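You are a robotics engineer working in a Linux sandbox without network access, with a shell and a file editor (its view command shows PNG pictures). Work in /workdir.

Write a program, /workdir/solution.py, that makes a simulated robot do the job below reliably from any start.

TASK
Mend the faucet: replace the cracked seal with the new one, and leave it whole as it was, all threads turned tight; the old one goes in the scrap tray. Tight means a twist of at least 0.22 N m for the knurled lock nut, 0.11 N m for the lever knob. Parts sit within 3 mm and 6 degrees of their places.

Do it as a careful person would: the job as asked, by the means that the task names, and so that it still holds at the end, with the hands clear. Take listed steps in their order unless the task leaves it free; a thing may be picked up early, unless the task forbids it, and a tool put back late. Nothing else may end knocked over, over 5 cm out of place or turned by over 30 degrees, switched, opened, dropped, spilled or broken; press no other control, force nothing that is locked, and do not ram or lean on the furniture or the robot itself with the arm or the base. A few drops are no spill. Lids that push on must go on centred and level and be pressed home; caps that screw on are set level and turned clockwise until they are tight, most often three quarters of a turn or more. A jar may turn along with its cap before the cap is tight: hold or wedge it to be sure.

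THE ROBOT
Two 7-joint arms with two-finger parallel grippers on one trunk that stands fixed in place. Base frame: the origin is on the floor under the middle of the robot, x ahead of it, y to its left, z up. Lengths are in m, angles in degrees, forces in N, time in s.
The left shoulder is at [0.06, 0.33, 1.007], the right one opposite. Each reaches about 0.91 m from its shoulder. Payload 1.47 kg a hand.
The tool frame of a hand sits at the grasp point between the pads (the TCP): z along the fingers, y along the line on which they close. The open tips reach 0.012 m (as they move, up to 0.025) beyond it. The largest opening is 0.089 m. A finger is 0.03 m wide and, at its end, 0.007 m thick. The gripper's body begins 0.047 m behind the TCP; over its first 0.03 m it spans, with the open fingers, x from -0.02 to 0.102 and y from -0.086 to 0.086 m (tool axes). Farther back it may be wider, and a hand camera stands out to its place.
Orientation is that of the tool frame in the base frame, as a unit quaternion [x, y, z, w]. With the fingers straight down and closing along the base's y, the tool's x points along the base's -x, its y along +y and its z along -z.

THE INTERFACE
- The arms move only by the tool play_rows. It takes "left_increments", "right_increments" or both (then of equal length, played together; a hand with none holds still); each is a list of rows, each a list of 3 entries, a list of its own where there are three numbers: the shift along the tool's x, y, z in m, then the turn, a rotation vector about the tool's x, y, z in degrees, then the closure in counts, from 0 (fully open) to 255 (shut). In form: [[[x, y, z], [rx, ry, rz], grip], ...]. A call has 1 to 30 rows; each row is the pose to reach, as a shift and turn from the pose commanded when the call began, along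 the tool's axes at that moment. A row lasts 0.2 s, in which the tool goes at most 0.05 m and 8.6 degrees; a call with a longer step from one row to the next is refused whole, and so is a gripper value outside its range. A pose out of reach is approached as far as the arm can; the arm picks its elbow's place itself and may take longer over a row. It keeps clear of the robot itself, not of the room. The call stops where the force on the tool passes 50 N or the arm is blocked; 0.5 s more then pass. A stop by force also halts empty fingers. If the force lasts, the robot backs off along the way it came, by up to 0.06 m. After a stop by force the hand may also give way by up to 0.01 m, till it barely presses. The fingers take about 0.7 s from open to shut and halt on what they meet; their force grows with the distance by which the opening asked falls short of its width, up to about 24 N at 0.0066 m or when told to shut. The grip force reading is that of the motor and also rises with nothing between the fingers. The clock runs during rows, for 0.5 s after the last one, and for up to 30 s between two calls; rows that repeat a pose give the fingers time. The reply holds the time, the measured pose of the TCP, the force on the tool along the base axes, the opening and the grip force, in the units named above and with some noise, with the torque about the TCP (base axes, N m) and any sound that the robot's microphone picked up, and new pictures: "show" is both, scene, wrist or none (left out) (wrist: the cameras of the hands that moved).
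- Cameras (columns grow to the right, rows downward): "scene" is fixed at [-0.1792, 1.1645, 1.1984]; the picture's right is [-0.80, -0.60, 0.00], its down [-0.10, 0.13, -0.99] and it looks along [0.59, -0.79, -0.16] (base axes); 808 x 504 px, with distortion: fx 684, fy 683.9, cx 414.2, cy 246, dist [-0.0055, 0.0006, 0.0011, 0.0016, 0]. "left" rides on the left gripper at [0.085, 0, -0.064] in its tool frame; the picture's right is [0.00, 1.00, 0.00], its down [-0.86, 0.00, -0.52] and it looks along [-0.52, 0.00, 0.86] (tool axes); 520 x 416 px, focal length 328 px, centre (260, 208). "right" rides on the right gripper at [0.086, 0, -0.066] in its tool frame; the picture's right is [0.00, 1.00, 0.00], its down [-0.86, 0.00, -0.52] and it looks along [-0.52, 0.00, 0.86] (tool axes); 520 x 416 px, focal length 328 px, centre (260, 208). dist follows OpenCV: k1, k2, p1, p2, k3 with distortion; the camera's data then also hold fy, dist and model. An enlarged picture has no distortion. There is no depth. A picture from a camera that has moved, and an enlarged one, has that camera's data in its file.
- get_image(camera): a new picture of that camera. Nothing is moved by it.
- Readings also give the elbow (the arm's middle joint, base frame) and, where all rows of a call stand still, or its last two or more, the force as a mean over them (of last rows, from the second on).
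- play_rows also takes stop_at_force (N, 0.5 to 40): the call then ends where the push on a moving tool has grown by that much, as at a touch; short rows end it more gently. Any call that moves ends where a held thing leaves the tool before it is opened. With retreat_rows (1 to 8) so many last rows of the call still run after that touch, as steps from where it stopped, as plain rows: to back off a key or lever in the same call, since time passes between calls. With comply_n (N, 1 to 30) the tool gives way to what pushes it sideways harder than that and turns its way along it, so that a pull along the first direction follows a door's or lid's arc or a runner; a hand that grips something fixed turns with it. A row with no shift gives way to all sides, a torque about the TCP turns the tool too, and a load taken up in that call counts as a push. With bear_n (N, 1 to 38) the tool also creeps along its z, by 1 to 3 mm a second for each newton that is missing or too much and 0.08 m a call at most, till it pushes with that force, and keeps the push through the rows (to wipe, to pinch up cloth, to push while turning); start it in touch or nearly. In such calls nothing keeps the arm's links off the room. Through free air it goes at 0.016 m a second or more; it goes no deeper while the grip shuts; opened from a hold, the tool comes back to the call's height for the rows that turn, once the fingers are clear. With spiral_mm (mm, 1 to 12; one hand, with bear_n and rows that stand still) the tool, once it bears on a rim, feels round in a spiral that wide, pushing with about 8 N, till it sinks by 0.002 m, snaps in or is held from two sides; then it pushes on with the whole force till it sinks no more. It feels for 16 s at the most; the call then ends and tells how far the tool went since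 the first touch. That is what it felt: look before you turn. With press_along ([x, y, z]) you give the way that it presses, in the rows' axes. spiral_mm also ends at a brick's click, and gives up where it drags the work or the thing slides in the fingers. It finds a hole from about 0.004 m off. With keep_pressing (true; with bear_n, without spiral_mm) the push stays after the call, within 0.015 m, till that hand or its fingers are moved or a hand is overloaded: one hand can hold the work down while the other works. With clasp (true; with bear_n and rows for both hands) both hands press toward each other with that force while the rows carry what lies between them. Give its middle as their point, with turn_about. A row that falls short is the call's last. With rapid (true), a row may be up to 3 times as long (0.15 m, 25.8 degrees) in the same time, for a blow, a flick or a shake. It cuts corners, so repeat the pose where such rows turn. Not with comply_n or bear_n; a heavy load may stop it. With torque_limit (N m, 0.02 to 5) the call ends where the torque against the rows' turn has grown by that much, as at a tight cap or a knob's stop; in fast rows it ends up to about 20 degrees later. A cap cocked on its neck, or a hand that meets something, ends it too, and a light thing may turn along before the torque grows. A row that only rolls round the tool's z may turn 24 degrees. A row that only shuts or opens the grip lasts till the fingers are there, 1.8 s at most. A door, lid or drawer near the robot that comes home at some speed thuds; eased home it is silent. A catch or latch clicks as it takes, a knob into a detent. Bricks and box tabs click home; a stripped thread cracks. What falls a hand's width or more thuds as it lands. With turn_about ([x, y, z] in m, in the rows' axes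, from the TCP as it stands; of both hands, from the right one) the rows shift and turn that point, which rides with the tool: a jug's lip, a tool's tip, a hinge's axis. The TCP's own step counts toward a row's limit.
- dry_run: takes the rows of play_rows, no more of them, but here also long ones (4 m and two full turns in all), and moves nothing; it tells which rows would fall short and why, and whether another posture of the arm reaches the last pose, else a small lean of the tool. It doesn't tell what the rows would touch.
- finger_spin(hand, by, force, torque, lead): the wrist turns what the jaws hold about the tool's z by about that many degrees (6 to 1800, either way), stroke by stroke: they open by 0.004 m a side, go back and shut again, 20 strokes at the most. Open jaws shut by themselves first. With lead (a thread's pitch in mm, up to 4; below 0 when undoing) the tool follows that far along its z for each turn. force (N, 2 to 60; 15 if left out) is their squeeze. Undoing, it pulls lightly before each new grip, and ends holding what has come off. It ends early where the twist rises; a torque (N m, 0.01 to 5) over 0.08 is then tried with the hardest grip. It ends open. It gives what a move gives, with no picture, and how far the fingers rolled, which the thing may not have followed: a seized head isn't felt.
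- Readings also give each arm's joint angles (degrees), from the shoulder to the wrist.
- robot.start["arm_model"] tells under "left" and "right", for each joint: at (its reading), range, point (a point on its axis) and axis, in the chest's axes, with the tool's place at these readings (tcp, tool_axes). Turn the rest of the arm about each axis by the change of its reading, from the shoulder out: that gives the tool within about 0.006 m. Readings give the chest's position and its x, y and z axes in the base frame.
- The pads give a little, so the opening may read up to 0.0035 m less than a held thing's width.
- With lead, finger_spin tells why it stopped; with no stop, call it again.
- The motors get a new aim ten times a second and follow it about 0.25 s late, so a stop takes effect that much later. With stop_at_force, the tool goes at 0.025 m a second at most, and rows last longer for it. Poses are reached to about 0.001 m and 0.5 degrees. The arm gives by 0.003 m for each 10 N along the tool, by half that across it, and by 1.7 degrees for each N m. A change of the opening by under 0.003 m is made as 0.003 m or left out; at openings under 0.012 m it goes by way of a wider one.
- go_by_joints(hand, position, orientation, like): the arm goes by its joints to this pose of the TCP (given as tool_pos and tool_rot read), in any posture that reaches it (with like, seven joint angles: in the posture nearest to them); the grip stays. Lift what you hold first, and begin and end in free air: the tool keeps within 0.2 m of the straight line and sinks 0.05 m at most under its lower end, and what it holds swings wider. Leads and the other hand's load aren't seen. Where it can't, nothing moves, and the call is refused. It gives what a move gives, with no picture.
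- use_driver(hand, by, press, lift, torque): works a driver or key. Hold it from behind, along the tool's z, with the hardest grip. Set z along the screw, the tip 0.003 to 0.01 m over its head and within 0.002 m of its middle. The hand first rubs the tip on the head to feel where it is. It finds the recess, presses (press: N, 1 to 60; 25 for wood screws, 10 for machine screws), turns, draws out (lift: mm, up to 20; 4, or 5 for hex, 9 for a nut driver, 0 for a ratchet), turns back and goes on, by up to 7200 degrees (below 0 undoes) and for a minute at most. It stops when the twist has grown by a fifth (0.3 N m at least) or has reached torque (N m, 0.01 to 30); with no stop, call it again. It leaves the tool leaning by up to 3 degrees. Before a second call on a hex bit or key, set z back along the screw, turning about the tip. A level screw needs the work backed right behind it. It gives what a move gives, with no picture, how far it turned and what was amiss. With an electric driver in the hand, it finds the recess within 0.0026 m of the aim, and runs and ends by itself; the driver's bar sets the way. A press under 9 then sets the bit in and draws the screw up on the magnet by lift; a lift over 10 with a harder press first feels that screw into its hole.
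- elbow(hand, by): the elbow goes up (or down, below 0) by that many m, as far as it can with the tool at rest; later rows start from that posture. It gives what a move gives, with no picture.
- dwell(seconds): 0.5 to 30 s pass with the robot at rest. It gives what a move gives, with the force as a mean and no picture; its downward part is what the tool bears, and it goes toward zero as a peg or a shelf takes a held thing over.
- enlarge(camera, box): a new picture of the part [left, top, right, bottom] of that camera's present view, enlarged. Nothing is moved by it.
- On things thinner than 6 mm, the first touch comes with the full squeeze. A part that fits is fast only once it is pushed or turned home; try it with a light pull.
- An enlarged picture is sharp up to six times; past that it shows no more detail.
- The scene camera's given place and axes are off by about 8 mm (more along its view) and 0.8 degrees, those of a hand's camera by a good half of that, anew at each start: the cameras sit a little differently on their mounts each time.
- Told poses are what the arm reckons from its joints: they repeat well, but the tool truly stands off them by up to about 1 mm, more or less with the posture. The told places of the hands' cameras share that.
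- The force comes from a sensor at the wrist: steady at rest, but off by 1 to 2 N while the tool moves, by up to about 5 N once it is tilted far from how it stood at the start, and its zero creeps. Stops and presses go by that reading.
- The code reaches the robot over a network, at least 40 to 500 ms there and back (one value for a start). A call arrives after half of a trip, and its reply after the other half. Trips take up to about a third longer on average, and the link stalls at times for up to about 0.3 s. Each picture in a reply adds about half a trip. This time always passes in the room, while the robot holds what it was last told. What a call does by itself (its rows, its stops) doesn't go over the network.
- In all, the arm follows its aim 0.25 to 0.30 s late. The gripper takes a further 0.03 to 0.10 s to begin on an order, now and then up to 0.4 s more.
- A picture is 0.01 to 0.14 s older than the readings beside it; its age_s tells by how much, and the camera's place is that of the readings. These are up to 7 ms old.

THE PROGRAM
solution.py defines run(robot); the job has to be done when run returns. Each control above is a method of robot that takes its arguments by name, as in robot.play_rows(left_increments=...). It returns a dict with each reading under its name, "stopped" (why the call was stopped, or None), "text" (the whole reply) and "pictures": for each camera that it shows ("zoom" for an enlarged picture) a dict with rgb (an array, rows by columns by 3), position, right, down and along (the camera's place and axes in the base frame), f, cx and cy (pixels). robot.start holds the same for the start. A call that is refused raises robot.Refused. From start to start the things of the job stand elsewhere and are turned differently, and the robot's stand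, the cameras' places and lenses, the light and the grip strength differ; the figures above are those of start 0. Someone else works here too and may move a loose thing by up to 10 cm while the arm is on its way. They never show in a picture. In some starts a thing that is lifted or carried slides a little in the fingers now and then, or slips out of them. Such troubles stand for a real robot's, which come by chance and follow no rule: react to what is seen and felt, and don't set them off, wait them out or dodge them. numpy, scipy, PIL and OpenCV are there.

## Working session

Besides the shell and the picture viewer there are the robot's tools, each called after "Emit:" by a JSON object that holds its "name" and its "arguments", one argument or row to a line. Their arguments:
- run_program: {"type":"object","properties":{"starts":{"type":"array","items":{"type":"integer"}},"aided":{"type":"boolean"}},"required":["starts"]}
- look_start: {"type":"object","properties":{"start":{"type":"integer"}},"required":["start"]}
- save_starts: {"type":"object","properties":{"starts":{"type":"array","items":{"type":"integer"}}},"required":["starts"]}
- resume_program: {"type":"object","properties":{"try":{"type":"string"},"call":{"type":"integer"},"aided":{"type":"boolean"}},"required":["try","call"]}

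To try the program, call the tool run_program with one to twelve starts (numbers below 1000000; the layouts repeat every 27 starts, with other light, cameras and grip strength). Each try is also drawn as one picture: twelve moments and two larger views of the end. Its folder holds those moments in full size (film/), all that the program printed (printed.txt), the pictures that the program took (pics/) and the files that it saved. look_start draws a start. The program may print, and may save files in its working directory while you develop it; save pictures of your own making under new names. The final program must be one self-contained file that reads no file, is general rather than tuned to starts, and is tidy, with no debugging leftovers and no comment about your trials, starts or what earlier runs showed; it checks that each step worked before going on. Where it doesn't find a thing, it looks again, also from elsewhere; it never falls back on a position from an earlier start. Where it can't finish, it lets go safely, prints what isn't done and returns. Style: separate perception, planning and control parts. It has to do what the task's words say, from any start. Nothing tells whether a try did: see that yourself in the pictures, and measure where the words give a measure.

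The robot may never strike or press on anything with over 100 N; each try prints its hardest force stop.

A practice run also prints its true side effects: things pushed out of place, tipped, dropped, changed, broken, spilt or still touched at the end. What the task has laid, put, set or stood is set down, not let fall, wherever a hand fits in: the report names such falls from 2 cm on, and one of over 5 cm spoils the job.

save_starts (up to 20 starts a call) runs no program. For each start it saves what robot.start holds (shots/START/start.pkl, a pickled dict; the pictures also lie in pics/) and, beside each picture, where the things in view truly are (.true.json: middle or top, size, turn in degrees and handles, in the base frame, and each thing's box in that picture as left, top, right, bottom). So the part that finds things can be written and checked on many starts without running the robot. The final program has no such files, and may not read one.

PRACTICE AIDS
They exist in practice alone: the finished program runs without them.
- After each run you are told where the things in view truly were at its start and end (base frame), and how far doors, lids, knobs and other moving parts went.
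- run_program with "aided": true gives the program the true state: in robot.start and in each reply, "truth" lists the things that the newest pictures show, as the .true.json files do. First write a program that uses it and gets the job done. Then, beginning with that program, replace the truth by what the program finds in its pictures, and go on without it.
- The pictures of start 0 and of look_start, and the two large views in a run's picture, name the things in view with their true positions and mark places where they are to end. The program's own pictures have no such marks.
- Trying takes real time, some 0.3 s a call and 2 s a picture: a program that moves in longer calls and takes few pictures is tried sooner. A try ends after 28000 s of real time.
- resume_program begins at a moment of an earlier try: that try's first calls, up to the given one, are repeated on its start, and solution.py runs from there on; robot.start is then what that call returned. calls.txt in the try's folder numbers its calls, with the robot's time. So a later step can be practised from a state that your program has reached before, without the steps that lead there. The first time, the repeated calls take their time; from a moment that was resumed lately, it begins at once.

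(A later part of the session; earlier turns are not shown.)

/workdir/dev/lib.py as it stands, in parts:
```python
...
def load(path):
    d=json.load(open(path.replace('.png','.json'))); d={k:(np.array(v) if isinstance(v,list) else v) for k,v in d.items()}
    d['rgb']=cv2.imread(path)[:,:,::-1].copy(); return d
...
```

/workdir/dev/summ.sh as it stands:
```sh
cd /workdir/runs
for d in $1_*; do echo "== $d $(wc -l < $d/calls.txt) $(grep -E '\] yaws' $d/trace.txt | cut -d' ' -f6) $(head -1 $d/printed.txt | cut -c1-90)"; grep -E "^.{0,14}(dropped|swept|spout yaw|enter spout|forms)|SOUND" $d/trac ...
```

```bash
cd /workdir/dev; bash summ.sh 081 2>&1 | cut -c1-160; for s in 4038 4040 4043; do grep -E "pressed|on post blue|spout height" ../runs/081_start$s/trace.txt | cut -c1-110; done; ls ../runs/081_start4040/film
```

```text
== 081_start4036 693 155.1 The faucet is mended.
e-12 e-12 yaw 155.5; yaw 156.2; yaw 155.2; 
== 081_start4037 707 110 The faucet is mended.
e-4 e-12 e-12 yaw 109.8; yaw 110.5; yaw 109.9; 
== 081_start4038 746 154.5 The faucet is mended.
e-11 e-11 yaw 155.7; f:lock f:lock yaw 154.7; 
== 081_start4039 848 154.8 The faucet is mended.

  [264 496s] dropped knurled lock nut <[0.6433 0.1601 0.9556] yaw 73.6 lean 0.1>
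e-12 e-11 yaw 157; yaw 155.8; yaw 154.5; 
  [649 1255s] dropped faucet lever <[ 0.6026 -0.0385 0.8677] yaw -34.8 lean 0.3>
f:lever f:lever THUD 
  [742 1406s] dropped lever knob <[0.5378 0.1164 0.9696] yaw -13.8 lean 0.2>
f:knob f:knob f:knob f:knob 
== 081_start4040 724 110.3 The faucet is mended.
e-12 e-13 yaw 112.5; yaw 111.6; yaw 110.6; 
== 081_start4041 722 110.6 The faucet is mended.
e-12 e-13 yaw 110.5; yaw 111.6; yaw 110; f:knob f:knob 
== 081_start4042 686 110 The faucet is mended.
e-4 e-13 e-12 yaw 110.6; yaw 109.2; 
== 081_start4043 728 155.2 The faucet is mended.
e-12 e-1 e-1 e0 e0 e-2 e-11 yaw 155.6; yaw 156.3; yaw 154.9; 
== 081_start4044 695 110 The faucet is mended.
e-11 e-12 yaw 110.6; yaw 109.5; 
  [576 1312s] dropped dome cover <[0.6778 0.4076 0.7905] yaw 7.6 lean 0.2>
f:cover f:cover 
== 081_start4045 742 110.2 The faucet is mended.
e-12 e-12 yaw 110.2; yaw 111.4; yaw 109.5; 
== 081_start4046 742 110 The faucet is mended.
e-13 e-12 yaw 110.7; yaw 109.3; f:lever f:lever f:lever f:lever 
== 081_start4047 824 154.9 The faucet is mended.
e-12 THUD 
  [430 784s] dropped new seal <[0.5678 0.3028 0.9671] yaw -138.6 lean 0.0>
f:seal f:seal e-12 yaw 154.9; yaw 155.5; yaw 155.2; THUD 
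  [663 1293s] dropped dome cover <[0.62 0.6715 0.8821] yaw 31.2 lean 0.3>
f:cover f:cover THUD 
  [696 1341s] dropped dome cover <[0.6229 0.6644 0.9089] yaw 30.9 lean 0.3>
f:cover f:cover 
[325 640s] spout height [-0.067  -0.4517  0.2039] 0.6216
[461 893s] pressed -0.2215 [ 0.4 -1.8  1.1] stopped in row 30 (l
[500 967s] spout height [ 0.6168 -0.2483 -2.5543] 0.6583
[504 973s] on post blue top seal [-0.2126  0.5     1.599 ] 0.6282 [-1.3358 -0.0776 -0.576 ]
[338 656s] spout height [-0.1349  0.1355  0.487 ] 0.6031
[427 830s] pressed -0.023 [0.1 0.3 1.6] stopped in row 7 (le
[468 906s] spout height [-0.017   0.0663 -3.1594] 0.6901
[474 915s] on post blue top seal [0.0901 0.3696 1.8735] 0.5736 [-1.3529 -0.1072 -0.7016]
[332 652s] spout height [0.1366 0.     0.7094] 0.5969
[426 833s] pressed 0.474 [-1.7 -0.6  2.4] stopped in row 6 (le
[492 947s] spout height [ 0.149   0.2715 -1.7575] 0.5767
[496 954s] on post blue top seal [0.2623 0.3342 2.0743] 0.5676 [-1.4216 -0.1075 -0.6657]
00_0s.png
01_55s.png
02_88s.png
03_140s.png
04_222s.png
05_344s.png
06_475s.png
07_658s.png
08_814s.png
09_1009s.png
10_1248s.png
11_1556s.png
```

View /workdir/runs/081_start4040/film.png

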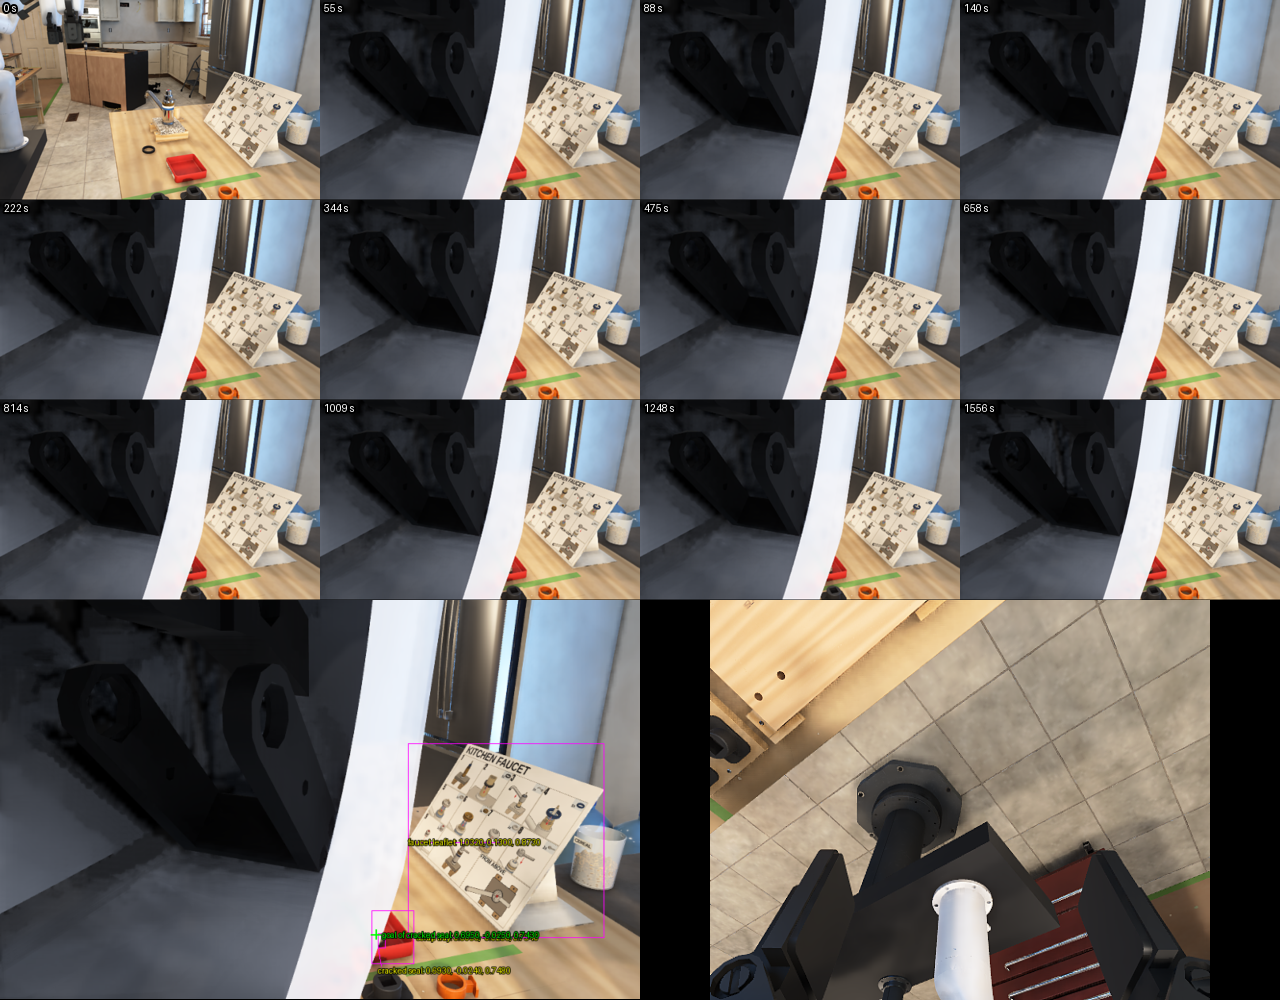

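```bash
cd /workdir/dev; cat > t1.py <<'E'
import json,glob,numpy as np
seen={}
for d in sorted(glob.glob('/workdir/runs/0[78]*_start4*')):
    s=int(d.split('start')[1]); j=json.load(open(d+'/pics/000_scene.json'))
    seen.setdefault(s%27,[]).append((s,np.round(j['position'],2).tolist()))
w=np.array([.42,-.582])
for k in sorted(seen):
    print(k,[(s,p,round(float(np.linalg.norm(np.array(p[:2])-w)),2)) for s,p in seen[k][:2]])
E
python3 t1.py
```

```text
Traceback (most recent call last):
  File "/workdir/dev/t1.py", line 4, in <module>
    s=int(d.split('start')[1]); j=json.load(open(d+'/pics/000_scene.json'))
                                            ~~~~^^^^^^^^^^^^^^^^^^^^^^^^^^
FileNotFoundError: [Errno 2] No such file or directory: '/workdir/runs/077_start4011/pics/000_scene.json'
```

```bash
cd /workdir/dev; sed -i "s#0\[78\]\*_start4\*#0[78][019]_start4*#" t1.py; python3 t1.py
```

```text
0 [(4023, [0.2, 0.99, 1.16], 1.59)]
1 [(4024, [0.09, 0.76, 1.15], 1.38)]
2 [(4025, [0.91, -0.68, 1.18], 0.5)]
3 [(4026, [0.95, -0.81, 1.22], 0.58)]
4 [(4027, [-0.06, 1.5, 1.43], 2.14)]
5 [(4028, [-0.03, 0.68, 1.18], 1.34)]
6 [(4029, [0.07, 1.15, 1.26], 1.77)]
7 [(4030, [0.29, -1.19, 1.26], 0.62)]
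8 [(4031, [0.05, 0.72, 1.18], 1.35)]
9 [(4032, [0.34, -0.62, 1.16], 0.09)]
10 [(4033, [0.19, 1.19, 1.17], 1.79)]
11 [(4034, [-0.14, 1.04, 1.32], 1.72)]
12 [(4035, [-0.28, 0.84, 1.28], 1.58)]
13 [(4036, [0.93, -0.7, 1.19], 0.52)]
14 [(4037, [0.12, 0.64, 1.4], 1.26)]
15 [(4038, [0.49, -0.12, 1.81], 0.47)]
16 [(4012, [-0.56, 0.2, 1.34], 1.25), (4039, [0.43, -0.18, 1.82], 0.4)]
17 [(4013, [0.24, -0.58, 1.12], 0.18), (4040, [0.43, -0.63, 1.21], 0.05)]
18 [(4014, [-0.13, -0.92, 1.17], 0.65), (4041, [0.08, -0.64, 1.19], 0.34)]
19 [(4015, [-0.19, 1.03, 1.18], 1.72), (4042, [0.07, 1.2, 1.26], 1.82)]
20 [(4016, [0.53, -1.27, 1.23], 0.7), (4043, [0.44, -0.1, 1.91], 0.48)]
21 [(4017, [0.39, -1.12, 1.31], 0.54), (4044, [0.43, -0.78, 1.21], 0.2)]
22 [(4018, [0.26, 0.93, 1.16], 1.52), (4045, [0.08, 0.81, 1.21], 1.43)]
23 [(4019, [0.34, -0.87, 1.12], 0.3), (4046, [0.12, -0.75, 1.2], 0.34)]
24 [(4020, [-0.3, 0.56, 1.14], 1.35), (4047, [0.67, -0.51, 1.52], 0.26)]
25 [(4021, [-0.17, -1.25, 1.51], 0.89)]
26 [(4022, [-0.12, 1.07, 1.22], 1.74)]
```

Emit:
{"name": "run_program", "arguments": {
  "starts": [4048,4049,4050,4051,4052,4053,4054,4055,4056,4057,4058,4059]
}}

```text
start 4048: the program ran to its end; ended at 1665 s after 798 calls; force stops 0; side effects: none; picture: runs/082_start4048/film.png
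truly, at the start (base frame, m): new seal middle [0.744, 0.043, 0.744], turned 28.0 degrees; swivel spout middle [0.641, 0.238, 0.868], turned -70.0 degrees; blue top seal middle [0.67, 0.16, 0.871], turned -90.0 degrees; glide ring middle [0.67, 0.16, 0.88], turned -90.0 degrees; dome cover middle [0.67, 0.16, 0.905], turned -90.0 degrees; faucet lever middle [0.67, 0.129, 0.923], turned -90.0 degrees; knurled lock nut middle [0.67, 0.16, 0.891], turned -90.0 degrees; lever knob middle [0.67, 0.16, 0.943], turned -90.0 degrees; cracked seal middle [0.67, 0.16, 0.812], turned -90.0 degrees; scrap tray top [0.645, -0.125, 0.743], turned -90.0 degrees
truly, at the end (base frame, m): swivel spout middle [0.642, 0.238, 0.868], turned -71.0 degrees; glide ring middle [0.67, 0.159, 0.88], turned -84.0 degrees; dome cover middle [0.67, 0.161, 0.905], turned -89.0 degrees; faucet lever middle [0.67, 0.128, 0.923], turned -90.0 degrees; knurled lock nut middle [0.67, 0.16, 0.891], turned 29.0 degrees; lever knob middle [0.67, 0.16, 0.943], turned -151.0 degrees; cracked seal middle [0.644, -0.121, 0.748], turned 153.0 degrees; scrap tray top [0.645, -0.125, 0.743], turned -90.0 degrees; cabinet floor panel middle [0.605, -0.572, 0.749], turned -90.0 degrees; scrap tray middle [0.645, -0.125, 0.754], turned -90.0 degrees; leg socket middle [0.51, -0.347, 0.762], turned 0.0 degrees
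The faucet is mended.
calls 798 pics 81 sim 1664.8 real 1617 cpu 33

start 4049: the program ran to its end; ended at 1865 s after 806 calls; force stops 0; side effects: none; picture: runs/082_start4049/film.png
truly, at the start (base frame, m): new seal middle [0.777, 0.291, 0.744], turned -146.0 degrees; swivel spout middle [0.641, 0.288, 0.868], turned -70.0 degrees; blue top seal middle [0.67, 0.21, 0.871], turned -90.0 degrees; glide ring middle [0.67, 0.21, 0.88], turned -90.0 degrees; dome cover middle [0.67, 0.21, 0.905], turned -90.0 degrees; faucet lever middle [0.67, 0.179, 0.923], turned -90.0 degrees; knurled lock nut middle [0.67, 0.21, 0.891], turned -90.0 degrees; lever knob middle [0.67, 0.21, 0.943], turned -90.0 degrees; cracked seal middle [0.67, 0.21, 0.812], turned -90.0 degrees; scrap tray top [0.641, -0.007, 0.743], turned 81.0 degrees
truly, at the end (base frame, m): new seal middle [0.669, 0.21, 0.812], turned 30.0 degrees; swivel spout middle [0.642, 0.289, 0.868], turned -71.0 degrees; blue top seal middle [0.67, 0.209, 0.871], turned -76.0 degrees; glide ring middle [0.67, 0.209, 0.88], turned -81.0 degrees; dome cover middle [0.67, 0.21, 0.905], turned -102.0 degrees; faucet lever middle [0.671, 0.178, 0.923], turned -89.0 degrees; knurled lock nut middle [0.67, 0.21, 0.891], turned 6.0 degrees; lever knob middle [0.67, 0.21, 0.943], turned -148.0 degrees; cracked seal middle [0.643, -0.007, 0.748], turned 149.0 degrees; scrap tray top [0.641, -0.007, 0.743], turned 81.0 degrees; scrap tray middle [0.641, -0.007, 0.754], turned 81.0 degrees; cabinet floor panel middle [0.605, -0.522, 0.749], turned -90.0 degrees
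The faucet is mended.
calls 806 pics 84 sim 1864.9 real 1794 cpu 35

start 4050: the program ran to its end; ended at 1435 s after 733 calls; force stops 0; side effects: none; picture: runs/082_start4050/film.png
truly, at the start (base frame, m): new seal middle [0.517, 0.151, 0.744], turned -81.0 degrees; swivel spout middle [0.641, 0.338, 0.868], turned -70.0 degrees; blue top seal middle [0.67, 0.26, 0.871], turned -90.0 degrees; glide ring middle [0.67, 0.26, 0.88], turned -90.0 degrees; dome cover middle [0.67, 0.26, 0.905], turned -90.0 degrees; faucet lever middle [0.67, 0.229, 0.923], turned -90.0 degrees; knurled lock nut middle [0.67, 0.26, 0.891], turned -90.0 degrees; lever knob middle [0.67, 0.26, 0.943], turned -90.0 degrees; cracked seal middle [0.67, 0.26, 0.812], turned -90.0 degrees; scrap tray top [0.692, 0.075, 0.743], turned 30.0 degrees
truly, at the end (base frame, m): new seal middle [0.669, 0.261, 0.813], turned -12.0 degrees; swivel spout middle [0.641, 0.338, 0.868], turned -69.0 degrees; blue top seal middle [0.67, 0.259, 0.871], turned -93.0 degrees; glide ring middle [0.67, 0.259, 0.88], turned -89.0 degrees; dome cover middle [0.67, 0.26, 0.905], turned -95.0 degrees; faucet lever middle [0.671, 0.229, 0.923], turned -90.0 degrees; knurled lock nut middle [0.67, 0.26, 0.891], turned 14.0 degrees; lever knob middle [0.67, 0.26, 0.943], turned 179.0 degrees; cracked seal middle [0.691, 0.077, 0.748], turned 159.0 degrees; scrap tray top [0.692, 0.075, 0.743], turned 30.0 degrees; scrap tray middle [0.692, 0.075, 0.754], turned 30.0 degrees; faucet leaflet middle [0.969, 0.131, 0.873], turned -79.0 degrees; cabinet floor panel middle [0.605, -0.472, 0.749], turned -90.0 degrees
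The faucet is mended.
calls 733 pics 78 sim 1434.8 real 1398 cpu 32

start 4051: the program ran to its end; ended at 1543 s after 695 calls; force stops 0; side effects: none; picture: runs/082_start4051/film.png
truly, at the start (base frame, m): new seal middle [0.626, -0.004, 0.744], turned 81.0 degrees; swivel spout middle [0.641, 0.238, 0.868], turned -70.0 degrees; blue top seal middle [0.67, 0.16, 0.871], turned -90.0 degrees; glide ring middle [0.67, 0.16, 0.88], turned -90.0 degrees; dome cover middle [0.67, 0.16, 0.905], turned -90.0 degrees; faucet lever middle [0.67, 0.129, 0.923], turned -90.0 degrees; knurled lock nut middle [0.67, 0.16, 0.891], turned -90.0 degrees; lever knob middle [0.67, 0.16, 0.943], turned -90.0 degrees; cracked seal middle [0.67, 0.16, 0.812], turned -90.0 degrees; scrap tray top [0.645, -0.125, 0.743], turned -90.0 degrees
truly, at the end (base frame, m): new seal middle [0.669, 0.161, 0.813], turned 150.0 degrees; swivel spout middle [0.641, 0.238, 0.868], turned -70.0 degrees; blue top seal middle [0.67, 0.159, 0.871], turned -89.0 degrees; glide ring middle [0.67, 0.159, 0.88], turned -90.0 degrees; dome cover middle [0.67, 0.16, 0.905], turned -91.0 degrees; faucet lever middle [0.67, 0.129, 0.923], turned -91.0 degrees; knurled lock nut middle [0.67, 0.16, 0.891], turned 35.0 degrees; lever knob middle [0.67, 0.16, 0.943], turned -147.0 degrees; cracked seal middle [0.646, -0.125, 0.748], turned 151.0 degrees; scrap tray top [0.645, -0.125, 0.743], turned -90.0 degrees; cabinet floor panel middle [0.605, -0.572, 0.749], turned -90.0 degrees; faucet leaflet middle [0.938, -0.012, 0.873], turned -73.0 degrees; scrap tray middle [0.645, -0.125, 0.754], turned -90.0 degrees; leg socket middle [0.51, -0.347, 0.762], turned 0.0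 degrees
The faucet is mended.
calls 695 pics 75 sim 1542.7 real 1429 cpu 30

start 4052: the program ran to its end; ended at 1385 s after 691 calls; force stops 0; side effects: none; picture: runs/082_start4052/film.png
truly, at the start (base frame, m): new seal middle [0.627, 0.015, 0.744], turned -108.0 degrees; swivel spout middle [0.568, 0.198, 0.868], turned -25.0 degrees; blue top seal middle [0.643, 0.163, 0.871], turned -45.0 degrees; glide ring middle [0.643, 0.163, 0.88], turned -45.0 degrees; dome cover middle [0.644, 0.162, 0.905], turned -45.0 degrees; faucet lever middle [0.666, 0.14, 0.923], turned -45.0 degrees; knurled lock nut middle [0.644, 0.162, 0.891], turned -45.0 degrees; lever knob middle [0.644, 0.162, 0.943], turned -45.0 degrees; cracked seal middle [0.644, 0.162, 0.812], turned -45.0 degrees; scrap tray top [0.827, -0.057, 0.743], turned -45.0 degrees
truly, at the end (base frame, m): new seal middle [0.643, 0.163, 0.813], turned -8.0 degrees; swivel spout middle [0.568, 0.198, 0.868], turned -26.0 degrees; blue top seal middle [0.644, 0.162, 0.871], turned -46.0 degrees; glide ring middle [0.644, 0.162, 0.88], turned -43.0 degrees; dome cover middle [0.644, 0.162, 0.905], turned -45.0 degrees; faucet lever middle [0.666, 0.14, 0.923], turned -44.0 degrees; knurled lock nut middle [0.644, 0.162, 0.891], turned 26.0 degrees; lever knob middle [0.644, 0.162, 0.943], turned 74.0 degrees; cracked seal middle [0.826, -0.057, 0.748], turned -112.0 degrees; scrap tray top [0.828, -0.057, 0.743], turned -45.0 degrees; faucet leaflet middle [0.91, 0.271, 0.873], turned -54.0 degrees; scrap tray middle [0.828, -0.057, 0.754], turned -45.0 degrees
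The faucet is mended.
calls 691 pics 76 sim 1385.1 real 1315 cpu 30

start 4053: the program ran to its end; ended at 1508 s after 768 calls; force stops 0; side effects: none; picture: runs/082_start4053/film.png
truly, at the start (base frame, m): new seal middle [0.676, -0.149, 0.744], turned 161.0 degrees; swivel spout middle [0.568, 0.127, 0.868], turned -25.0 degrees; blue top seal middle [0.643, 0.092, 0.871], turned -45.0 degrees; glide ring middle [0.643, 0.092, 0.88], turned -45.0 degrees; dome cover middle [0.643, 0.092, 0.905], turned -45.0 degrees; faucet lever middle [0.666, 0.07, 0.923], turned -45.0 degrees; knurled lock nut middle [0.643, 0.092, 0.891], turned -45.0 degrees; lever knob middle [0.643, 0.092, 0.943], turned -45.0 degrees; cracked seal middle [0.643, 0.092, 0.812], turned -45.0 degrees; scrap tray top [0.766, -0.036, 0.743], turned 162.0 degrees
truly, at the end (base frame, m): new seal middle [0.643, 0.092, 0.812], turned -10.0 degrees; swivel spout middle [0.568, 0.126, 0.868], turned -25.0 degrees; blue top seal middle [0.644, 0.091, 0.871], turned -45.0 degrees; glide ring middle [0.644, 0.091, 0.88], turned -47.0 degrees; dome cover middle [0.643, 0.091, 0.905], turned -45.0 degrees; faucet lever middle [0.666, 0.07, 0.923], turned -44.0 degrees; knurled lock nut middle [0.643, 0.092, 0.891], turned 66.0 degrees; lever knob middle [0.643, 0.092, 0.943], turned -102.0 degrees; cracked seal middle [0.762, -0.038, 0.748], turned -60.0 degrees; scrap tray top [0.766, -0.037, 0.743], turned 162.0 degrees; scrap tray middle [0.766, -0.037, 0.754], turned 162.0 degrees; faucet leaflet middle [0.973, 0.142, 0.873], turned -48.0 degrees
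The faucet is mended.
calls 768 pics 86 sim 1507.7 real 1424 cpu 35

start 4054: the program ran to its end; ended at 1470 s after 745 calls; force stops 0; side effects: none; picture: runs/082_start4054/film.png
truly, at the start (base frame, m): new seal middle [0.733, -0.009, 0.744], turned 0.0 degrees; swivel spout middle [0.641, 0.288, 0.868], turned -70.0 degrees; blue top seal middle [0.67, 0.21, 0.871], turned -90.0 degrees; glide ring middle [0.67, 0.21, 0.88], turned -90.0 degrees; dome cover middle [0.67, 0.21, 0.905], turned -90.0 degrees; faucet lever middle [0.67, 0.179, 0.923], turned -90.0 degrees; knurled lock nut middle [0.67, 0.21, 0.891], turned -90.0 degrees; lever knob middle [0.67, 0.21, 0.943], turned -90.0 degrees; cracked seal middle [0.67, 0.21, 0.812], turned -90.0 degrees; scrap tray top [0.557, 0.014, 0.743], turned -149.0 degrees
truly, at the end (base frame, m): swivel spout middle [0.642, 0.288, 0.868], turned -71.0 degrees; glide ring middle [0.67, 0.209, 0.88], turned -77.0 degrees; dome cover middle [0.67, 0.21, 0.905], turned -105.0 degrees; faucet lever middle [0.67, 0.179, 0.923], turned -89.0 degrees; knurled lock nut middle [0.67, 0.21, 0.891], turned 17.0 degrees; lever knob middle [0.67, 0.21, 0.943], turned -150.0 degrees; cracked seal middle [0.557, 0.018, 0.748], turned 138.0 degrees; scrap tray top [0.557, 0.014, 0.743], turned -149.0 degrees; scrap tray middle [0.557, 0.014, 0.754], turned -149.0 degrees; faucet leaflet middle [0.925, 0.05, 0.873], turned -104.0 degrees; cabinet floor panel middle [0.605, -0.522, 0.749], turned -90.0 degrees
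The faucet is mended.
calls 745 pics 81 sim 1470.4 real 1381 cpu 33

start 4055: the program ran to its end; ended at 1609 s after 724 calls; force stops 0; side effects: none; picture: runs/082_start4055/film.png
truly, at the start (base frame, m): new seal middle [0.489, 0.139, 0.744], turned -39.0 degrees; swivel spout middle [0.641, 0.188, 0.868], turned -70.0 degrees; blue top seal middle [0.67, 0.11, 0.871], turned -90.0 degrees; glide ring middle [0.67, 0.11, 0.88], turned -90.0 degrees; dome cover middle [0.67, 0.11, 0.905], turned -90.0 degrees; faucet lever middle [0.67, 0.079, 0.923], turned -90.0 degrees; knurled lock nut middle [0.67, 0.11, 0.891], turned -90.0 degrees; lever knob middle [0.67, 0.11, 0.943], turned -90.0 degrees; cracked seal middle [0.67, 0.11, 0.812], turned -90.0 degrees; scrap tray top [0.645, -0.175, 0.743], turned -90.0 degrees
truly, at the end (base frame, m): swivel spout middle [0.642, 0.188, 0.868], turned -71.0 degrees; glide ring middle [0.67, 0.109, 0.88], turned -92.0 degrees; dome cover middle [0.67, 0.11, 0.905], turned -90.0 degrees; faucet lever middle [0.67, 0.078, 0.923], turned -90.0 degrees; knurled lock nut middle [0.67, 0.11, 0.891], turned 33.0 degrees; lever knob middle [0.67, 0.11, 0.943], turned -148.0 degrees; cracked seal middle [0.647, -0.175, 0.748], turned -142.0 degrees; scrap tray top [0.645, -0.175, 0.743], turned -90.0 degrees; leg socket middle [0.51, -0.397, 0.762], turned 0.0 degrees; cabinet floor panel middle [0.605, -0.622, 0.749], turned -90.0 degrees; scrap tray middle [0.645, -0.175, 0.754], turned -90.0 degrees
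The faucet is mended.
calls 724 pics 79 sim 1609.0 real 1455 cpu 32

start 4056: the program ran to its end; ended at 1634 s after 713 calls; force stops 0; side effects: none; picture: runs/082_start4056/film.png
truly, at the start (base frame, m): new seal middle [0.603, 0.048, 0.744], turned -57.0 degrees; swivel spout middle [0.641, 0.238, 0.868], turned -70.0 degrees; blue top seal middle [0.67, 0.16, 0.871], turned -90.0 degrees; glide ring middle [0.67, 0.16, 0.88], turned -90.0 degrees; dome cover middle [0.67, 0.16, 0.905], turned -90.0 degrees; faucet lever middle [0.67, 0.129, 0.923], turned -90.0 degrees; knurled lock nut middle [0.67, 0.16, 0.891], turned -90.0 degrees; lever knob middle [0.67, 0.16, 0.943], turned -90.0 degrees; cracked seal middle [0.67, 0.16, 0.812], turned -90.0 degrees; scrap tray top [0.612, -0.07, 0.743], turned -13.0 degrees
truly, at the end (base frame, m): new seal middle [0.67, 0.16, 0.812], turned 101.0 degrees; swivel spout middle [0.641, 0.238, 0.868], turned -70.0 degrees; glide ring middle [0.67, 0.159, 0.88], turned -91.0 degrees; dome cover middle [0.67, 0.159, 0.905], turned -90.0 degrees; faucet lever middle [0.67, 0.128, 0.923], turned -89.0 degrees; knurled lock nut middle [0.67, 0.16, 0.891], turned 15.0 degrees; lever knob middle [0.67, 0.16, 0.943], turned 29.0 degrees; cracked seal middle [0.609, -0.07, 0.748], turned -124.0 degrees; scrap tray top [0.612, -0.07, 0.743], turned -13.0 degrees; scrap tray middle [0.612, -0.07, 0.754], turned -13.0 degrees; cabinet floor panel middle [0.605, -0.572, 0.749], turned -90.0 degrees; faucet leaflet middle [0.922, -0.03, 0.873], turned -93.0 degrees; leg socket middle [0.51, -0.347, 0.762], turned 0.0 degrees
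The faucet is mended.
calls 713 pics 76 sim 1633.8 real 1463 cpu 31

start 4057: the program ran to its end; ended at 1397 s after 680 calls; force stops 0; side effects: none; picture: runs/082_start4057/film.png
truly, at the start (base frame, m): new seal middle [0.607, 0.193, 0.744], turned -171.0 degrees; swivel spout middle [0.641, 0.138, 0.868], turned -70.0 degrees; blue top seal middle [0.67, 0.06, 0.871], turned -90.0 degrees; glide ring middle [0.67, 0.06, 0.88], turned -90.0 degrees; dome cover middle [0.67, 0.06, 0.905], turned -90.0 degrees; faucet lever middle [0.67, 0.029, 0.923], turned -90.0 degrees; knurled lock nut middle [0.67, 0.06, 0.891], turned -90.0 degrees; lever knob middle [0.67, 0.06, 0.943], turned -90.0 degrees; cracked seal middle [0.67, 0.06, 0.812], turned -90.0 degrees; scrap tray top [0.645, -0.225, 0.743], turned -90.0 degrees
truly, at the end (base frame, m): new seal middle [0.669, 0.06, 0.812], turned -109.0 degrees; swivel spout middle [0.643, 0.139, 0.868], turned -71.0 degrees; blue top seal middle [0.67, 0.059, 0.871], turned -92.0 degrees; glide ring middle [0.67, 0.059, 0.88], turned -93.0 degrees; dome cover middle [0.67, 0.06, 0.905], turned -90.0 degrees; faucet lever middle [0.67, 0.029, 0.923], turned -90.0 degrees; knurled lock nut middle [0.67, 0.06, 0.891], turned 38.0 degrees; lever knob middle [0.67, 0.06, 0.943], turned -150.0 degrees; cracked seal middle [0.645, -0.224, 0.748], turned -151.0 degrees; scrap tray top [0.645, -0.226, 0.743], turned -90.0 degrees; leg socket middle [0.51, -0.447, 0.762], turned 0.0 degrees; cabinet floor panel middle [0.605, -0.672, 0.749], turned -90.0 degrees; leg socket middle [0.612, -0.447, 0.762], turned 0.0 degrees; leg socket middle [0.51, -0.365, 0.762], turned 0.0 degrees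; scrap tray middle [0.645, -0.226, 0.754], turned -90.0 degrees
The faucet is mended.
calls 680 pics 75 sim 1397.1 real 1283 cpu 30

start 4058: the program ran to its end; ended at 1548 s after 782 calls; force stops 0; side effects: none; picture: runs/082_start4058/film.png
truly, at the start (base frame, m): new seal middle [0.71, -0.048, 0.744], turned -90.0 degrees; swivel spout middle [0.641, 0.238, 0.868], turned -70.0 degrees; blue top seal middle [0.67, 0.16, 0.871], turned -90.0 degrees; glide ring middle [0.67, 0.16, 0.88], turned -90.0 degrees; dome cover middle [0.67, 0.16, 0.905], turned -90.0 degrees; faucet lever middle [0.67, 0.129, 0.923], turned -90.0 degrees; knurled lock nut middle [0.67, 0.16, 0.891], turned -90.0 degrees; lever knob middle [0.67, 0.16, 0.943], turned -90.0 degrees; cracked seal middle [0.67, 0.16, 0.812], turned -90.0 degrees; scrap tray top [0.594, -0.009, 0.743], turned 15.0 degrees
truly, at the end (base frame, m): new seal middle [0.669, 0.16, 0.812], turned -72.0 degrees; swivel spout middle [0.641, 0.238, 0.868], turned -70.0 degrees; blue top seal middle [0.67, 0.159, 0.871], turned -91.0 degrees; glide ring middle [0.67, 0.159, 0.88], turned -90.0 degrees; dome cover middle [0.67, 0.16, 0.905], turned -90.0 degrees; faucet lever middle [0.669, 0.129, 0.923], turned -91.0 degrees; knurled lock nut middle [0.67, 0.16, 0.891], turned 29.0 degrees; lever knob middle [0.67, 0.16, 0.943], turned 26.0 degrees; cracked seal middle [0.593, -0.009, 0.748], turned -112.0 degrees; scrap tray top [0.594, -0.01, 0.743], turned 15.0 degrees; scrap tray middle [0.594, -0.01, 0.754], turned 15.0 degrees; cabinet floor panel middle [0.605, -0.572, 0.749], turned -90.0 degrees; leg socket middle [0.51, -0.347, 0.762], turned 0.0 degrees
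The faucet is mended.
calls 782 pics 79 sim 1547.8 real 1497 cpu 33

start 4059: the program ran to its end; ended at 1520 s after 780 calls; force stops 0; side effects: none; picture: runs/082_start4059/film.png
truly, at the start (base frame, m): new seal middle [0.569, 0.147, 0.744], turned 104.0 degrees; swivel spout middle [0.641, 0.338, 0.868], turned -70.0 degrees; blue top seal middle [0.67, 0.26, 0.871], turned -90.0 degrees; glide ring middle [0.67, 0.26, 0.88], turned -90.0 degrees; dome cover middle [0.67, 0.26, 0.905], turned -90.0 degrees; faucet lever middle [0.67, 0.229, 0.923], turned -90.0 degrees; knurled lock nut middle [0.67, 0.26, 0.891], turned -90.0 degrees; lever knob middle [0.67, 0.26, 0.943], turned -90.0 degrees; cracked seal middle [0.67, 0.26, 0.812], turned -90.0 degrees; scrap tray top [0.645, -0.025, 0.743], turned -90.0 degrees; leg socket middle [0.51, -0.165, 0.762], turned 0.0 degrees; leg socket middle [0.612, -0.165, 0.762], turned 0.0 degrees; leg socket middle [0.51, -0.247, 0.762], turned 0.0 degrees; scrap tray middle [0.645, -0.025, 0.754], turned -90.0 degrees; leg socket middle [0.612, -0.247, 0.762], turned 0.0 degrees
truly, at the end (base frame, m): new seal middle [0.67, 0.26, 0.812], turned 140.0 degrees; swivel spout middle [0.642, 0.338, 0.868], turned -71.0 degrees; blue top seal middle [0.67, 0.259, 0.871], turned -92.0 degrees; glide ring middle [0.67, 0.259, 0.88], turned -104.0 degrees; dome cover middle [0.67, 0.261, 0.905], turned -94.0 degrees; faucet lever middle [0.671, 0.228, 0.923], turned -89.0 degrees; knurled lock nut middle [0.67, 0.26, 0.891], turned 20.0 degrees; lever knob middle [0.67, 0.26, 0.943], turned -143.0 degrees; cracked seal middle [0.643, -0.024, 0.748], turned -121.0 degrees; scrap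 tray top [0.645, -0.025, 0.743], turned -90.0 degrees; faucet leaflet middle [0.913, 0.093, 0.873], turned -80.0 degrees; scrap tray middle [0.645, -0.025, 0.754], turned -90.0 degrees; cabinet floor panel middle [0.605, -0.472, 0.749], turned -90.0 degrees
The faucet is mended.
calls 780 pics 89 sim 1519.6 real 1466 cpu 35
```

```bash
cd /workdir/dev; bash summ.sh 082 2>&1 | grep -E "==|dropped" | cut -c1-110; for s in 4048 4054 4055 4056; do grep -E "pressed|on post blue" ../runs/082_start$s/trace.txt | cut -c1-90; done; grep -h twists ../runs/08[012]_*/trace.txt | head -4 | cut -c1-200
```

```text
== 082_start4048 798 109.8 The faucet is mended.
== 082_start4049 806 109.9 The faucet is mended.
== 082_start4050 733 110.1 The faucet is mended.
== 082_start4051 695 110.1 The faucet is mended.
== 082_start4052 691 155.3 The faucet is mended.
== 082_start4053 768 155.1 The faucet is mended.
== 082_start4054 745 109.9 The faucet is mended.
== 082_start4055 724 110.2 The faucet is mended.
== 082_start4056 713 110.1 The faucet is mended.
== 082_start4057 680 110.1 The faucet is mended.
== 082_start4058 782 110.1 The faucet is mended.
== 082_start4059 780 109.6 The faucet is mended.
[458 884s] pressed -0.1258 [ 0.3  0.  -1.5] stopped in row 7 (le
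[523 994s] on post blue top seal [0.6133 0.1319 1.8663] 0.6026 [-1.2581 -0.1218 -0.506 ]
[460 808s] pressed -0.02606 [-1.2 -2.  -2.3] stopped in row 7 (le
[507 884s] on post blue top seal [0.     0.0721 1.3742] 0.639 [-1.2834 -0.1091 -0.6598]
[442 892s] pressed 0.3764 [0.1 1.  0.9] stopped in row 6 (le
[488 979s] on post blue top seal [0.3247 0.4758 0.9746] 0.552 [-1.3182 -0.1077 -0.4627]
[435 902s] pressed 0.07379 [-1.1  0.6  2. ] stopped in row 7 (le
[485 997s] on post blue top seal [0.0655 0.0965 2.0124] 0.6355 [-1.2321 -0.1156 -0.4034]
[611 1247s] twists [ 0.   -0.16  0.03  0.06 -0.06 -0.13 -0.4   0.06 -0.01 -0.06  0.08 -0.03  0.41]
[737 1563s] twists [ 0.    0.    0.06 -0.06  0.04  0.01  0.22]
[599 1129s] twists [ 0.   -0.21 -0.44 -0.41 -0.1   0.18  0.26  0.24  0.4 ]
[721 1420s] twists [0.   0.12 0.14 0.15 0.27]
```

```bash
cd /workdir/dev; cat src/a_base.py; cat src/b_shapes.py; cat build.py
```

```text
"""Mend the faucet: strip it, swap the cracked seal for the new one, build it up again.

Parts of this file: geometry, shapes of the things, perception, planning, control, skills, the job.
Lengths are in m, angles in degrees, forces in N.
"""
from contextlib import suppress
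from dataclasses import dataclass, field, replace

import cv2
import numpy as np
from scipy import ndimage
from scipy.optimize import least_squares
from scipy.spatial.transform import Rotation


class Failure(Exception):
    """A step cannot be completed."""


class Slipped(Failure):
    """The held part has left the fingers."""


class OutOfReach(Failure):
    """This arm cannot get to the place."""


# =============================================================================
# Geometry
# =============================================================================

UP = np.array([0.0, 0.0, 1.0])
FULL_OPENING = 0.0888
PAD_HALF_WIDTH = 0.015


def unit(vectors):
    vectors = np.asarray(vectors, float)
    return vectors / np.maximum(np.linalg.norm(vectors, axis=-1, keepdims=True), 1e-12)


def wrap(angle, period=360.0):
    return (angle + period / 2) % period - period / 2


def heading(angle):
    """Level unit vector(s) with the given azimuth."""
    angle = np.radians(angle)
    return np.stack([np.cos(angle), np.sin(angle), np.zeros_like(angle)], -1)


def azimuth(vector):
    return float(np.degrees(np.arctan2(vector[1], vector[0])))


def span(a, b):
    """Level distance between two points."""
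    return float(np.hypot(a[0] - b[0], a[1] - b[1]))


def at_height(point, z):
    return np.array([point[0], point[1], z], float)


def turn(axis, angle):
    return Rotation.from_euler(axis, angle, degrees=True).as_matrix()


def tool_axes(yaw, tilt=0.0, roll=0.0):
    """Tool orientation: the camera side faces `yaw`, the fingers swing toward it by `tilt`."""
    return turn("z", yaw) @ turn("x", roll) @ np.diag([1.0, -1.0, -1.0]) @ turn("y", tilt)


def tool_angles(axes):
    """Yaw, tilt and roll of a tool orientation."""
    yaw = azimuth(axes[:, 1]) + 90
    roll = -np.degrees(np.arcsin(np.clip(axes[2, 1], -1, 1)))
    rest = tool_axes(yaw, 0, roll).T @ axes
    return np.array([wrap(yaw), np.degrees(np.arctan2(rest[0, 2], rest[0, 0])), roll])


def tip_reach(opening):
    """How far the fingertips reach beyond the TCP at this opening."""
    return np.sqrt(0.055 ** 2 - (opening / 2 - 0.0089) ** 2) - 0.03004


class Pose:
    """A place and an orientation; `a * b` is b given in the frame a."""

    def __init__(self, origin=(0, 0, 0), axes=None):
        self.origin = np.array(origin, float)
        self.axes = np.eye(3) if axes is None else np.array(axes, float)

    def __mul__(self, other):
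        return Pose(self.origin + self.axes @ other.origin, self.axes @ other.axes)

    def inverse(self):
        return Pose(-self.axes.T @ self.origin, self.axes.T)

    def to_world(self, points):
        return np.asarray(points, float) @ self.axes.T + self.origin

    def to_local(self, points):
        return (np.asarray(points, float) - self.origin) @ self.axes

    def shifted(self, shift):
        return Pose(self.origin + shift, self.axes)

    def nudged(self, twist):
        """Shifted by twist[:3] and turned about its own origin by the rotation vector twist[3:]."""
        rotation = Rotation.from_rotvec(twist[3:], degrees=True).as_matrix()
        return Pose(self.origin + twist[:3], rotation @ self.axes)

    @property
    def yaw(self):
        return azimuth(self.axes[:, 0])

    @property
    def lean(self):
        return float(np.degrees(np.arccos(np.clip(self.axes[2, 2], -1, 1))))


def upright(origin, yaw=0.0):
    return Pose(origin, turn("z", yaw))


def tool_pose(origin, yaw, tilt=0.0):
    return Pose(origin, tool_axes(yaw, tilt))


# =============================================================================
# Shapes of the things
# =============================================================================

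class Shape:
    """A body of revolution about z, given in mm by its section, with the edges that a picture shows of it.

    `section` runs anticlockwise in (radius, height); `rims` are circles and `lines` straight edges;
    `tube` is (one end, other end, radius) of a round rod that is fixed to it; `stretch` makes it oval.
    """

    CELL = 0.0002

    def __init__(self, section=(), rims=(), lines=(), tube=None, stretch=(1, 1, 1)):
        self.stretch = np.array(stretch, float)
        self.section = np.array(section, float).reshape(-1, 2) / 1000
        self.rims = np.array(rims, float).reshape(-1, 2) / 1000
        self.lines = np.array(lines, float).reshape(-1, 2, 3) / 1000
        self.tube = tube and [np.array(value, float) / 1000 for value in tube]
        self.radius, self.height = np.vstack([self.section, self.rims, [[0, 0]]]).max(0)
        self.solid = np.zeros((int(self.height / self.CELL) + 3, int(self.radius / self.CELL) + 3), np.uint8)
        if len(self.section):
            cv2.fillPoly(self.solid, [np.round(self.section / self.CELL).astype(np.int32)], 1)
            self.solid = cv2.erode(self.solid, np.ones((3, 3), np.uint8))
            self.solid[0] = 0

    def contains(self, points):
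        points = points / self.stretch
        rows = np.clip(points[..., 2] / self.CELL + 0.5, 0, self.solid.shape[0] - 1).astype(int)
        columns = np.clip(np.hypot(points[..., 0], points[..., 1]) / self.CELL + 0.5, 0, self.solid.shape[1] - 1)
        return self.solid[rows, columns.astype(int)] > 0

    def edges(self, eye, spacing=0.002):
        """Points on the rims, lines and silhouette as seen from `eye`, and the edge's direction at each."""
        points, directions, lines = [], [], list(self.lines)
        for radius, height in self.rims:
            angles = np.linspace(0, 360, max(24, int(2 * np.pi * radius / spacing)), endpoint=False)
            points.append(radius * heading(angles) + UP * height)
            directions.append(heading(angles + 90))
        for low, high in zip(self.section, self.section[1:]):
            if high[1] - low[1] > 0.001:
                slope = (high[0] - low[0]) / (high[1] - low[1])
                cosine = (low[0] + slope * (eye[2] - low[1])) / max(np.hypot(eye[0], eye[1]), 1e-6)
                if abs(cosine) < 0.95:
                    for side in (-1, 1):
                        outward = heading(azimuth(eye) + side * np.degrees(np.arccos(cosine)))
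                        lines.append([low[0] * outward + UP * low[1], high[0] * outward + UP * high[1]])
        if self.tube:
            begin, end, radius = self.tube
            along = unit(end - begin)
            to_eye = (eye - begin) - along * ((eye - begin) @ along)
            cosine, facing = radius / np.linalg.norm(to_eye), unit(to_eye)
            for side in (-1, 1):
                offset = radius * (cosine * facing + side * np.sqrt(1 - cosine ** 2) * np.cross(along, facing))
                lines.append([begin + offset, end + offset])
        for begin, end in lines:
            count = max(1, int(np.linalg.norm(end - begin) / spacing))
            points.append(begin + (end - begin) * (np.arange(count)[:, None] + 0.5) / count)
            directions.append(np.tile(unit(end - begin), (count, 1)))
        return np.vstack(points) * self.stretch, unit(np.vstack(directions) * self.stretch)


class Turned:
    """A shape in another attitude. Its frame lies on the table, under the middle of its round body."""

    def __init__(self, shape, axes):
        levels = shape.edges(np.ones(3))[0] @ axes[2]
        self.shape, self.radius, self.height = shape, shape.radius, np.ptp(levels)
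        self.frame = Pose(at_height(-axes[:, 2] * shape.height / 2, -levels.min()), axes)

    def contains(self, points):
        return self.shape.contains(self.frame.to_local(points))

    def edges(self, eye):
        points, directions = self.shape.edges(self.frame.to_local(eye))
        return self.frame.to_world(points), directions @ self.frame.axes.T


def ring_section(inner, outer, height):
    return [(inner, 0), (outer, 0), (outer, height), (inner, height)]


def seal_shape(width=0.0515):
    """A seal, squeezed to that width along y."""
    rims = [(25.5, 1.4), (25.5, 7.6), (19.4, 7.6), (19.4, 1.4)]
    section = [(20.8, 0), (24.1, 0), *rims[:2], (24.1, 9), (20.8, 9), *rims[2:]]
    return Shape(section, rims, stretch=(1, min(1, width / 0.0515), 1))


def square_lines(half_x, half_y, height):
    corners = [(half_x, half_y), (-half_x, half_y), (-half_x, -half_y), (half_x, -half_y)]
    return [((*corners[i - 1], height), (*corners[i], height)) for i in range(4)]


def tube_point(distance):
    """The middle of the spout's tube at this distance from its hub's axis, in the spout's frame."""
    return np.array([distance, 0, 0.0235 + 0.404 * distance])


def tube_between(near, far):
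    return 1000 * tube_point(near / 1000), 1000 * tube_point(far / 1000), 9.9


def spout_shape(lower_rims=1):
    """The spout with the top seal on its hub. The bore's lower rim, which tells its lean, can count more than once."""
    rims = [(25.7, 57.6), (19.6, 57.6), (19.6, 50.5)] + [(19.6, 0)] * lower_rims
    return Shape(ring_section(19.5, 25.5, 57.6), rims, tube=tube_between(28, 160))


DOT = Shape(rims=[(5.85, 0)])
TUBE = Shape(tube=tube_between(45, 160))
HANDLE_EDGES = [((24, side * 7.8, 12), (80, side * 7.8, 20)) for side in (-1, 1)] + [((81.5, -7, 20), (81.5, 7, 20))]
HANDLE = Shape(lines=HANDLE_EDGES)
POST = Shape([(0, 68), (18.75, 68), (18.75, 142), (17.4, 145), (16.2, 145), (16.2, 156), (15.2, 158), (12.6, 158),
              (12.6, 171), (5.5, 172), (5.5, 192), (3, 192), (3, 201), (0, 202)],
             rims=[(12.6, 171), (15.2, 158), (16.2, 156), (18.75, 142), (2.8, 200.5)])
PEG = Shape([(0, 12), (19.1, 12), (19.1, 65.5), (16, 69), (0, 69)], rims=[(16, 69), (19.2, 65.5)],
            lines=square_lines(35, 35, 12))
FAUCET = Shape(lines=square_lines(75, 55, 55) + [np.add(edge, (0, 0, 172)) for edge in HANDLE_EDGES]
               + [np.add(edge, (-150, 95, 0)) for edge in square_lines(35, 35, 12)])
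LOAD = Shape(ring_section(0, 34, 34))  # encloses any of the small parts
TRAY = Shape(lines=square_lines(55, 55, 28) + square_lines(51, 51, 28))

DOT_LEVEL = 0.2136
POST_TOP = 0.2025
SHOULDER = 0.145
SLAB_TOP = 0.055
TRAY_FLOOR, TRAY_RIM = 0.003, 0.028
PEG_FOOT, PEG_TOP = 0.012, 0.069
PEG_FROM_FAUCET = np.array([-0.150, 0.095, 0.0])
ANY = (-9, 9)


@dataclass(frozen=True, eq=False)
class Part:
    """A part of the faucet. Its frame lies in the middle of its underside.

    `seat`: the height of that point over the table when the part is in place; `width`: what the jaws read on it;
    `swatch`: (radius, height) of a circle on it that shows its colour; `colour`: the ranges of its warmth,
    greenness and brightness there, relative to the table; `grab`: how far over its underside the fingertips end;
    `catch`: how far over its seat it meets the step of the post that guides it;
    `pitch` and `twist`: of its thread, and the twist that counts as tight; `handle`: which way along x it has one;
    `sides`: the hand's yaws from which it can be gripped, the plain one first (none: it is round);
    `hook`: how far over the peg the middle of a fallen part is swept to turn it over.
    """
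    name: str
    shape: Shape
    seat: float
    width: float
    swatch: tuple
    colour: tuple
    grab: float = 0.0015
    catch: float = 0.0
    pitch: float = 0.0
    twist: float = 0.0
    rubber: bool = False
    handle: int = 0
    sides: tuple = ()
    hook: float = 0.0


CHROME = ((-1.2, 0), ANY, ANY)
KNOB = Part("lever knob",
            Shape([(0, 0), (12.2, 0), (12.2, 9), (13.3, 12), (13.3, 17), (8.75, 21.1), (0, 21.1)],
                  rims=[(5.85, 21.4), (8.75, 21.1), (13.3, 17)]),
            seat=0.1925, width=0.027, swatch=(0.003, 0.021), colour=(ANY, (-9, -0.2), ANY),
            grab=0.004, pitch=0.001, twist=0.11)
LEVER_HUB = Shape([(0, 0), (19.7, 0), (19.9, 17), (16.9, 20.6), (0, 20.6)],
                  rims=[(16.9, 20.6), (19.9, 17), (19.7, 0)])
LEVER = Part("faucet lever",
             Shape(LEVER_HUB.section * 1000, LEVER_HUB.rims * 1000, HANDLE_EDGES + square_lines(5.3, 5.3, 20.5)),
             seat=0.172, width=0.039, swatch=(0.012, 0.0205), colour=CHROME, grab=0.003, catch=0.018,
             handle=1, sides=(0, 180, 30, -30, 150, -150))
DOME = Part("dome cover",
            Shape([(12.95, 0), (24.9, 0), (24.9, 5), (24, 8.8), (22, 11.5), (18, 13.6), (12.95, 14)],
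                  rims=[(12.95, 14), (24.9, 0)]),
            seat=0.158, width=0.048, swatch=(0.018, 0.0135), colour=CHROME, catch=0.012)
NUT = Part("knurled lock nut", Shape(ring_section(17, 25.4, 13.2), rims=[(17, 13.2), (25.35, 13.2), (25.6, 0)]),
           seat=0.145, width=0.050, swatch=(0.021, 0.013), colour=((0.15, 9), (-0.1, 9), ANY), pitch=0.0015, twist=0.22)
GLIDE = Part("glide ring", Shape(ring_section(19.3, 26.5, 9), rims=[(19.3, 9), (26.8, 9), (26.5, 0)]),
             seat=0.136, width=0.053, swatch=(0.023, 0.009), colour=((-0.9, -0.1), ANY, (-0.5, 9)), catch=0.007)
SEAL = dict(shape=seal_shape(), width=0.051, swatch=(0.0225, 0.009), grab=0.001, rubber=True)
TOP_SEAL = Part("blue top seal", seat=0.127, colour=((-9, -0.7), ANY, ANY), **SEAL)
OLD_SEAL = Part("cracked seal", seat=0.068, colour=((-0.25, 0.25), (-0.2, 0.1), ANY), **SEAL)
NEW_SEAL = Part("new seal", seat=0.068, colour=((-0.9, 0.2), ANY, (-9, -0.6)), **SEAL)
SPOUT = Part("swivel spout", spout_shape(), seat=0.077, width=0.020, swatch=(0.0227, 0.059), colour=TOP_SEAL.colour,
             sides=(180,))
FREE_SPOUT = spout_shape(lower_rims=2)


def fallen(part, axes, underside=Shape(), **changes):
    """The part as it lies in another attitude, with the further edges of its underside."""
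    rims, lines = np.vstack([part.shape.rims, underside.rims]), np.vstack([part.shape.lines, underside.lines])
    shape = Turned(Shape(part.shape.section * 1000, rims * 1000, lines * 1000), axes)
    return replace(part, name="fallen " + part.name, shape=shape, swatch=(part.swatch[0], shape.height - 0.002),
                   colour=CHROME if part is KNOB else part.colour, **changes)


OVER = turn("y", 180)
KNOB_UNDERSIDE = Shape(rims=[(12.2, 0), (12.2, 9), (13.3, 11.3)])
KNOB_FLANK = Shape(rims=KNOB_UNDERSIDE.rims * 1000,
                   lines=[[radius * heading(angle) + UP * height for radius, height in band]
                          for angle in range(0, 360, 12)
                          for band in (((12.2, 1), (12.2, 8)), ((13.3, 12), (13.3, 16.5)), ((13, 17.3), (9, 20.9)))])
FALLEN = {KNOB: [fallen(KNOB, OVER, KNOB_UNDERSIDE),
                 fallen(KNOB, turn("y", 83), KNOB_FLANK, grab=0.006, sides=(0, 180))],
          DOME: [fallen(DOME, OVER, Shape(rims=[(14.2, 0), (12.9, 1.6)]), hook=0.0075)],
          NUT: [fallen(NUT, OVER, Shape(rims=[(18.2, 0), (17, 1.4)]), hook=0.0075)],
          LEVER: [fallen(LEVER, OVER, Shape(lines=square_lines(5.3, 5.3, 0)), handle=-1, hook=0.035)]}

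SOFT_GRIP = 0.038  # the opening that carries a seal without folding it


"""build.py [final] [job file]: concatenates src/*.py into ../solution.py (with the dev harness unless 'final')."""
import sys,glob,re
final='final' in sys.argv
extra=[a for a in sys.argv[1:] if a.endswith('.py')]
txt=''.join(open(f).read() for f in sorted(glob.glob('/workdir/dev/src/*.py')))
open('/workdir/dev/main.py','w').write(txt+'\n\ndef trace(*a): pass\n')
if final:
    txt='\n'.join(l for l in txt.split('\n') if not l.lstrip().startswith('trace(')).rstrip('\n')+'\n'
else:
    txt+='\n'+''.join(open(f).read() for f in extra)+open('/workdir/dev/harness.py').read()
open('/workdir/solution.py','w').write(txt)
compile(txt,'solution.py','exec'); print('lines',txt.count('\n'))
```

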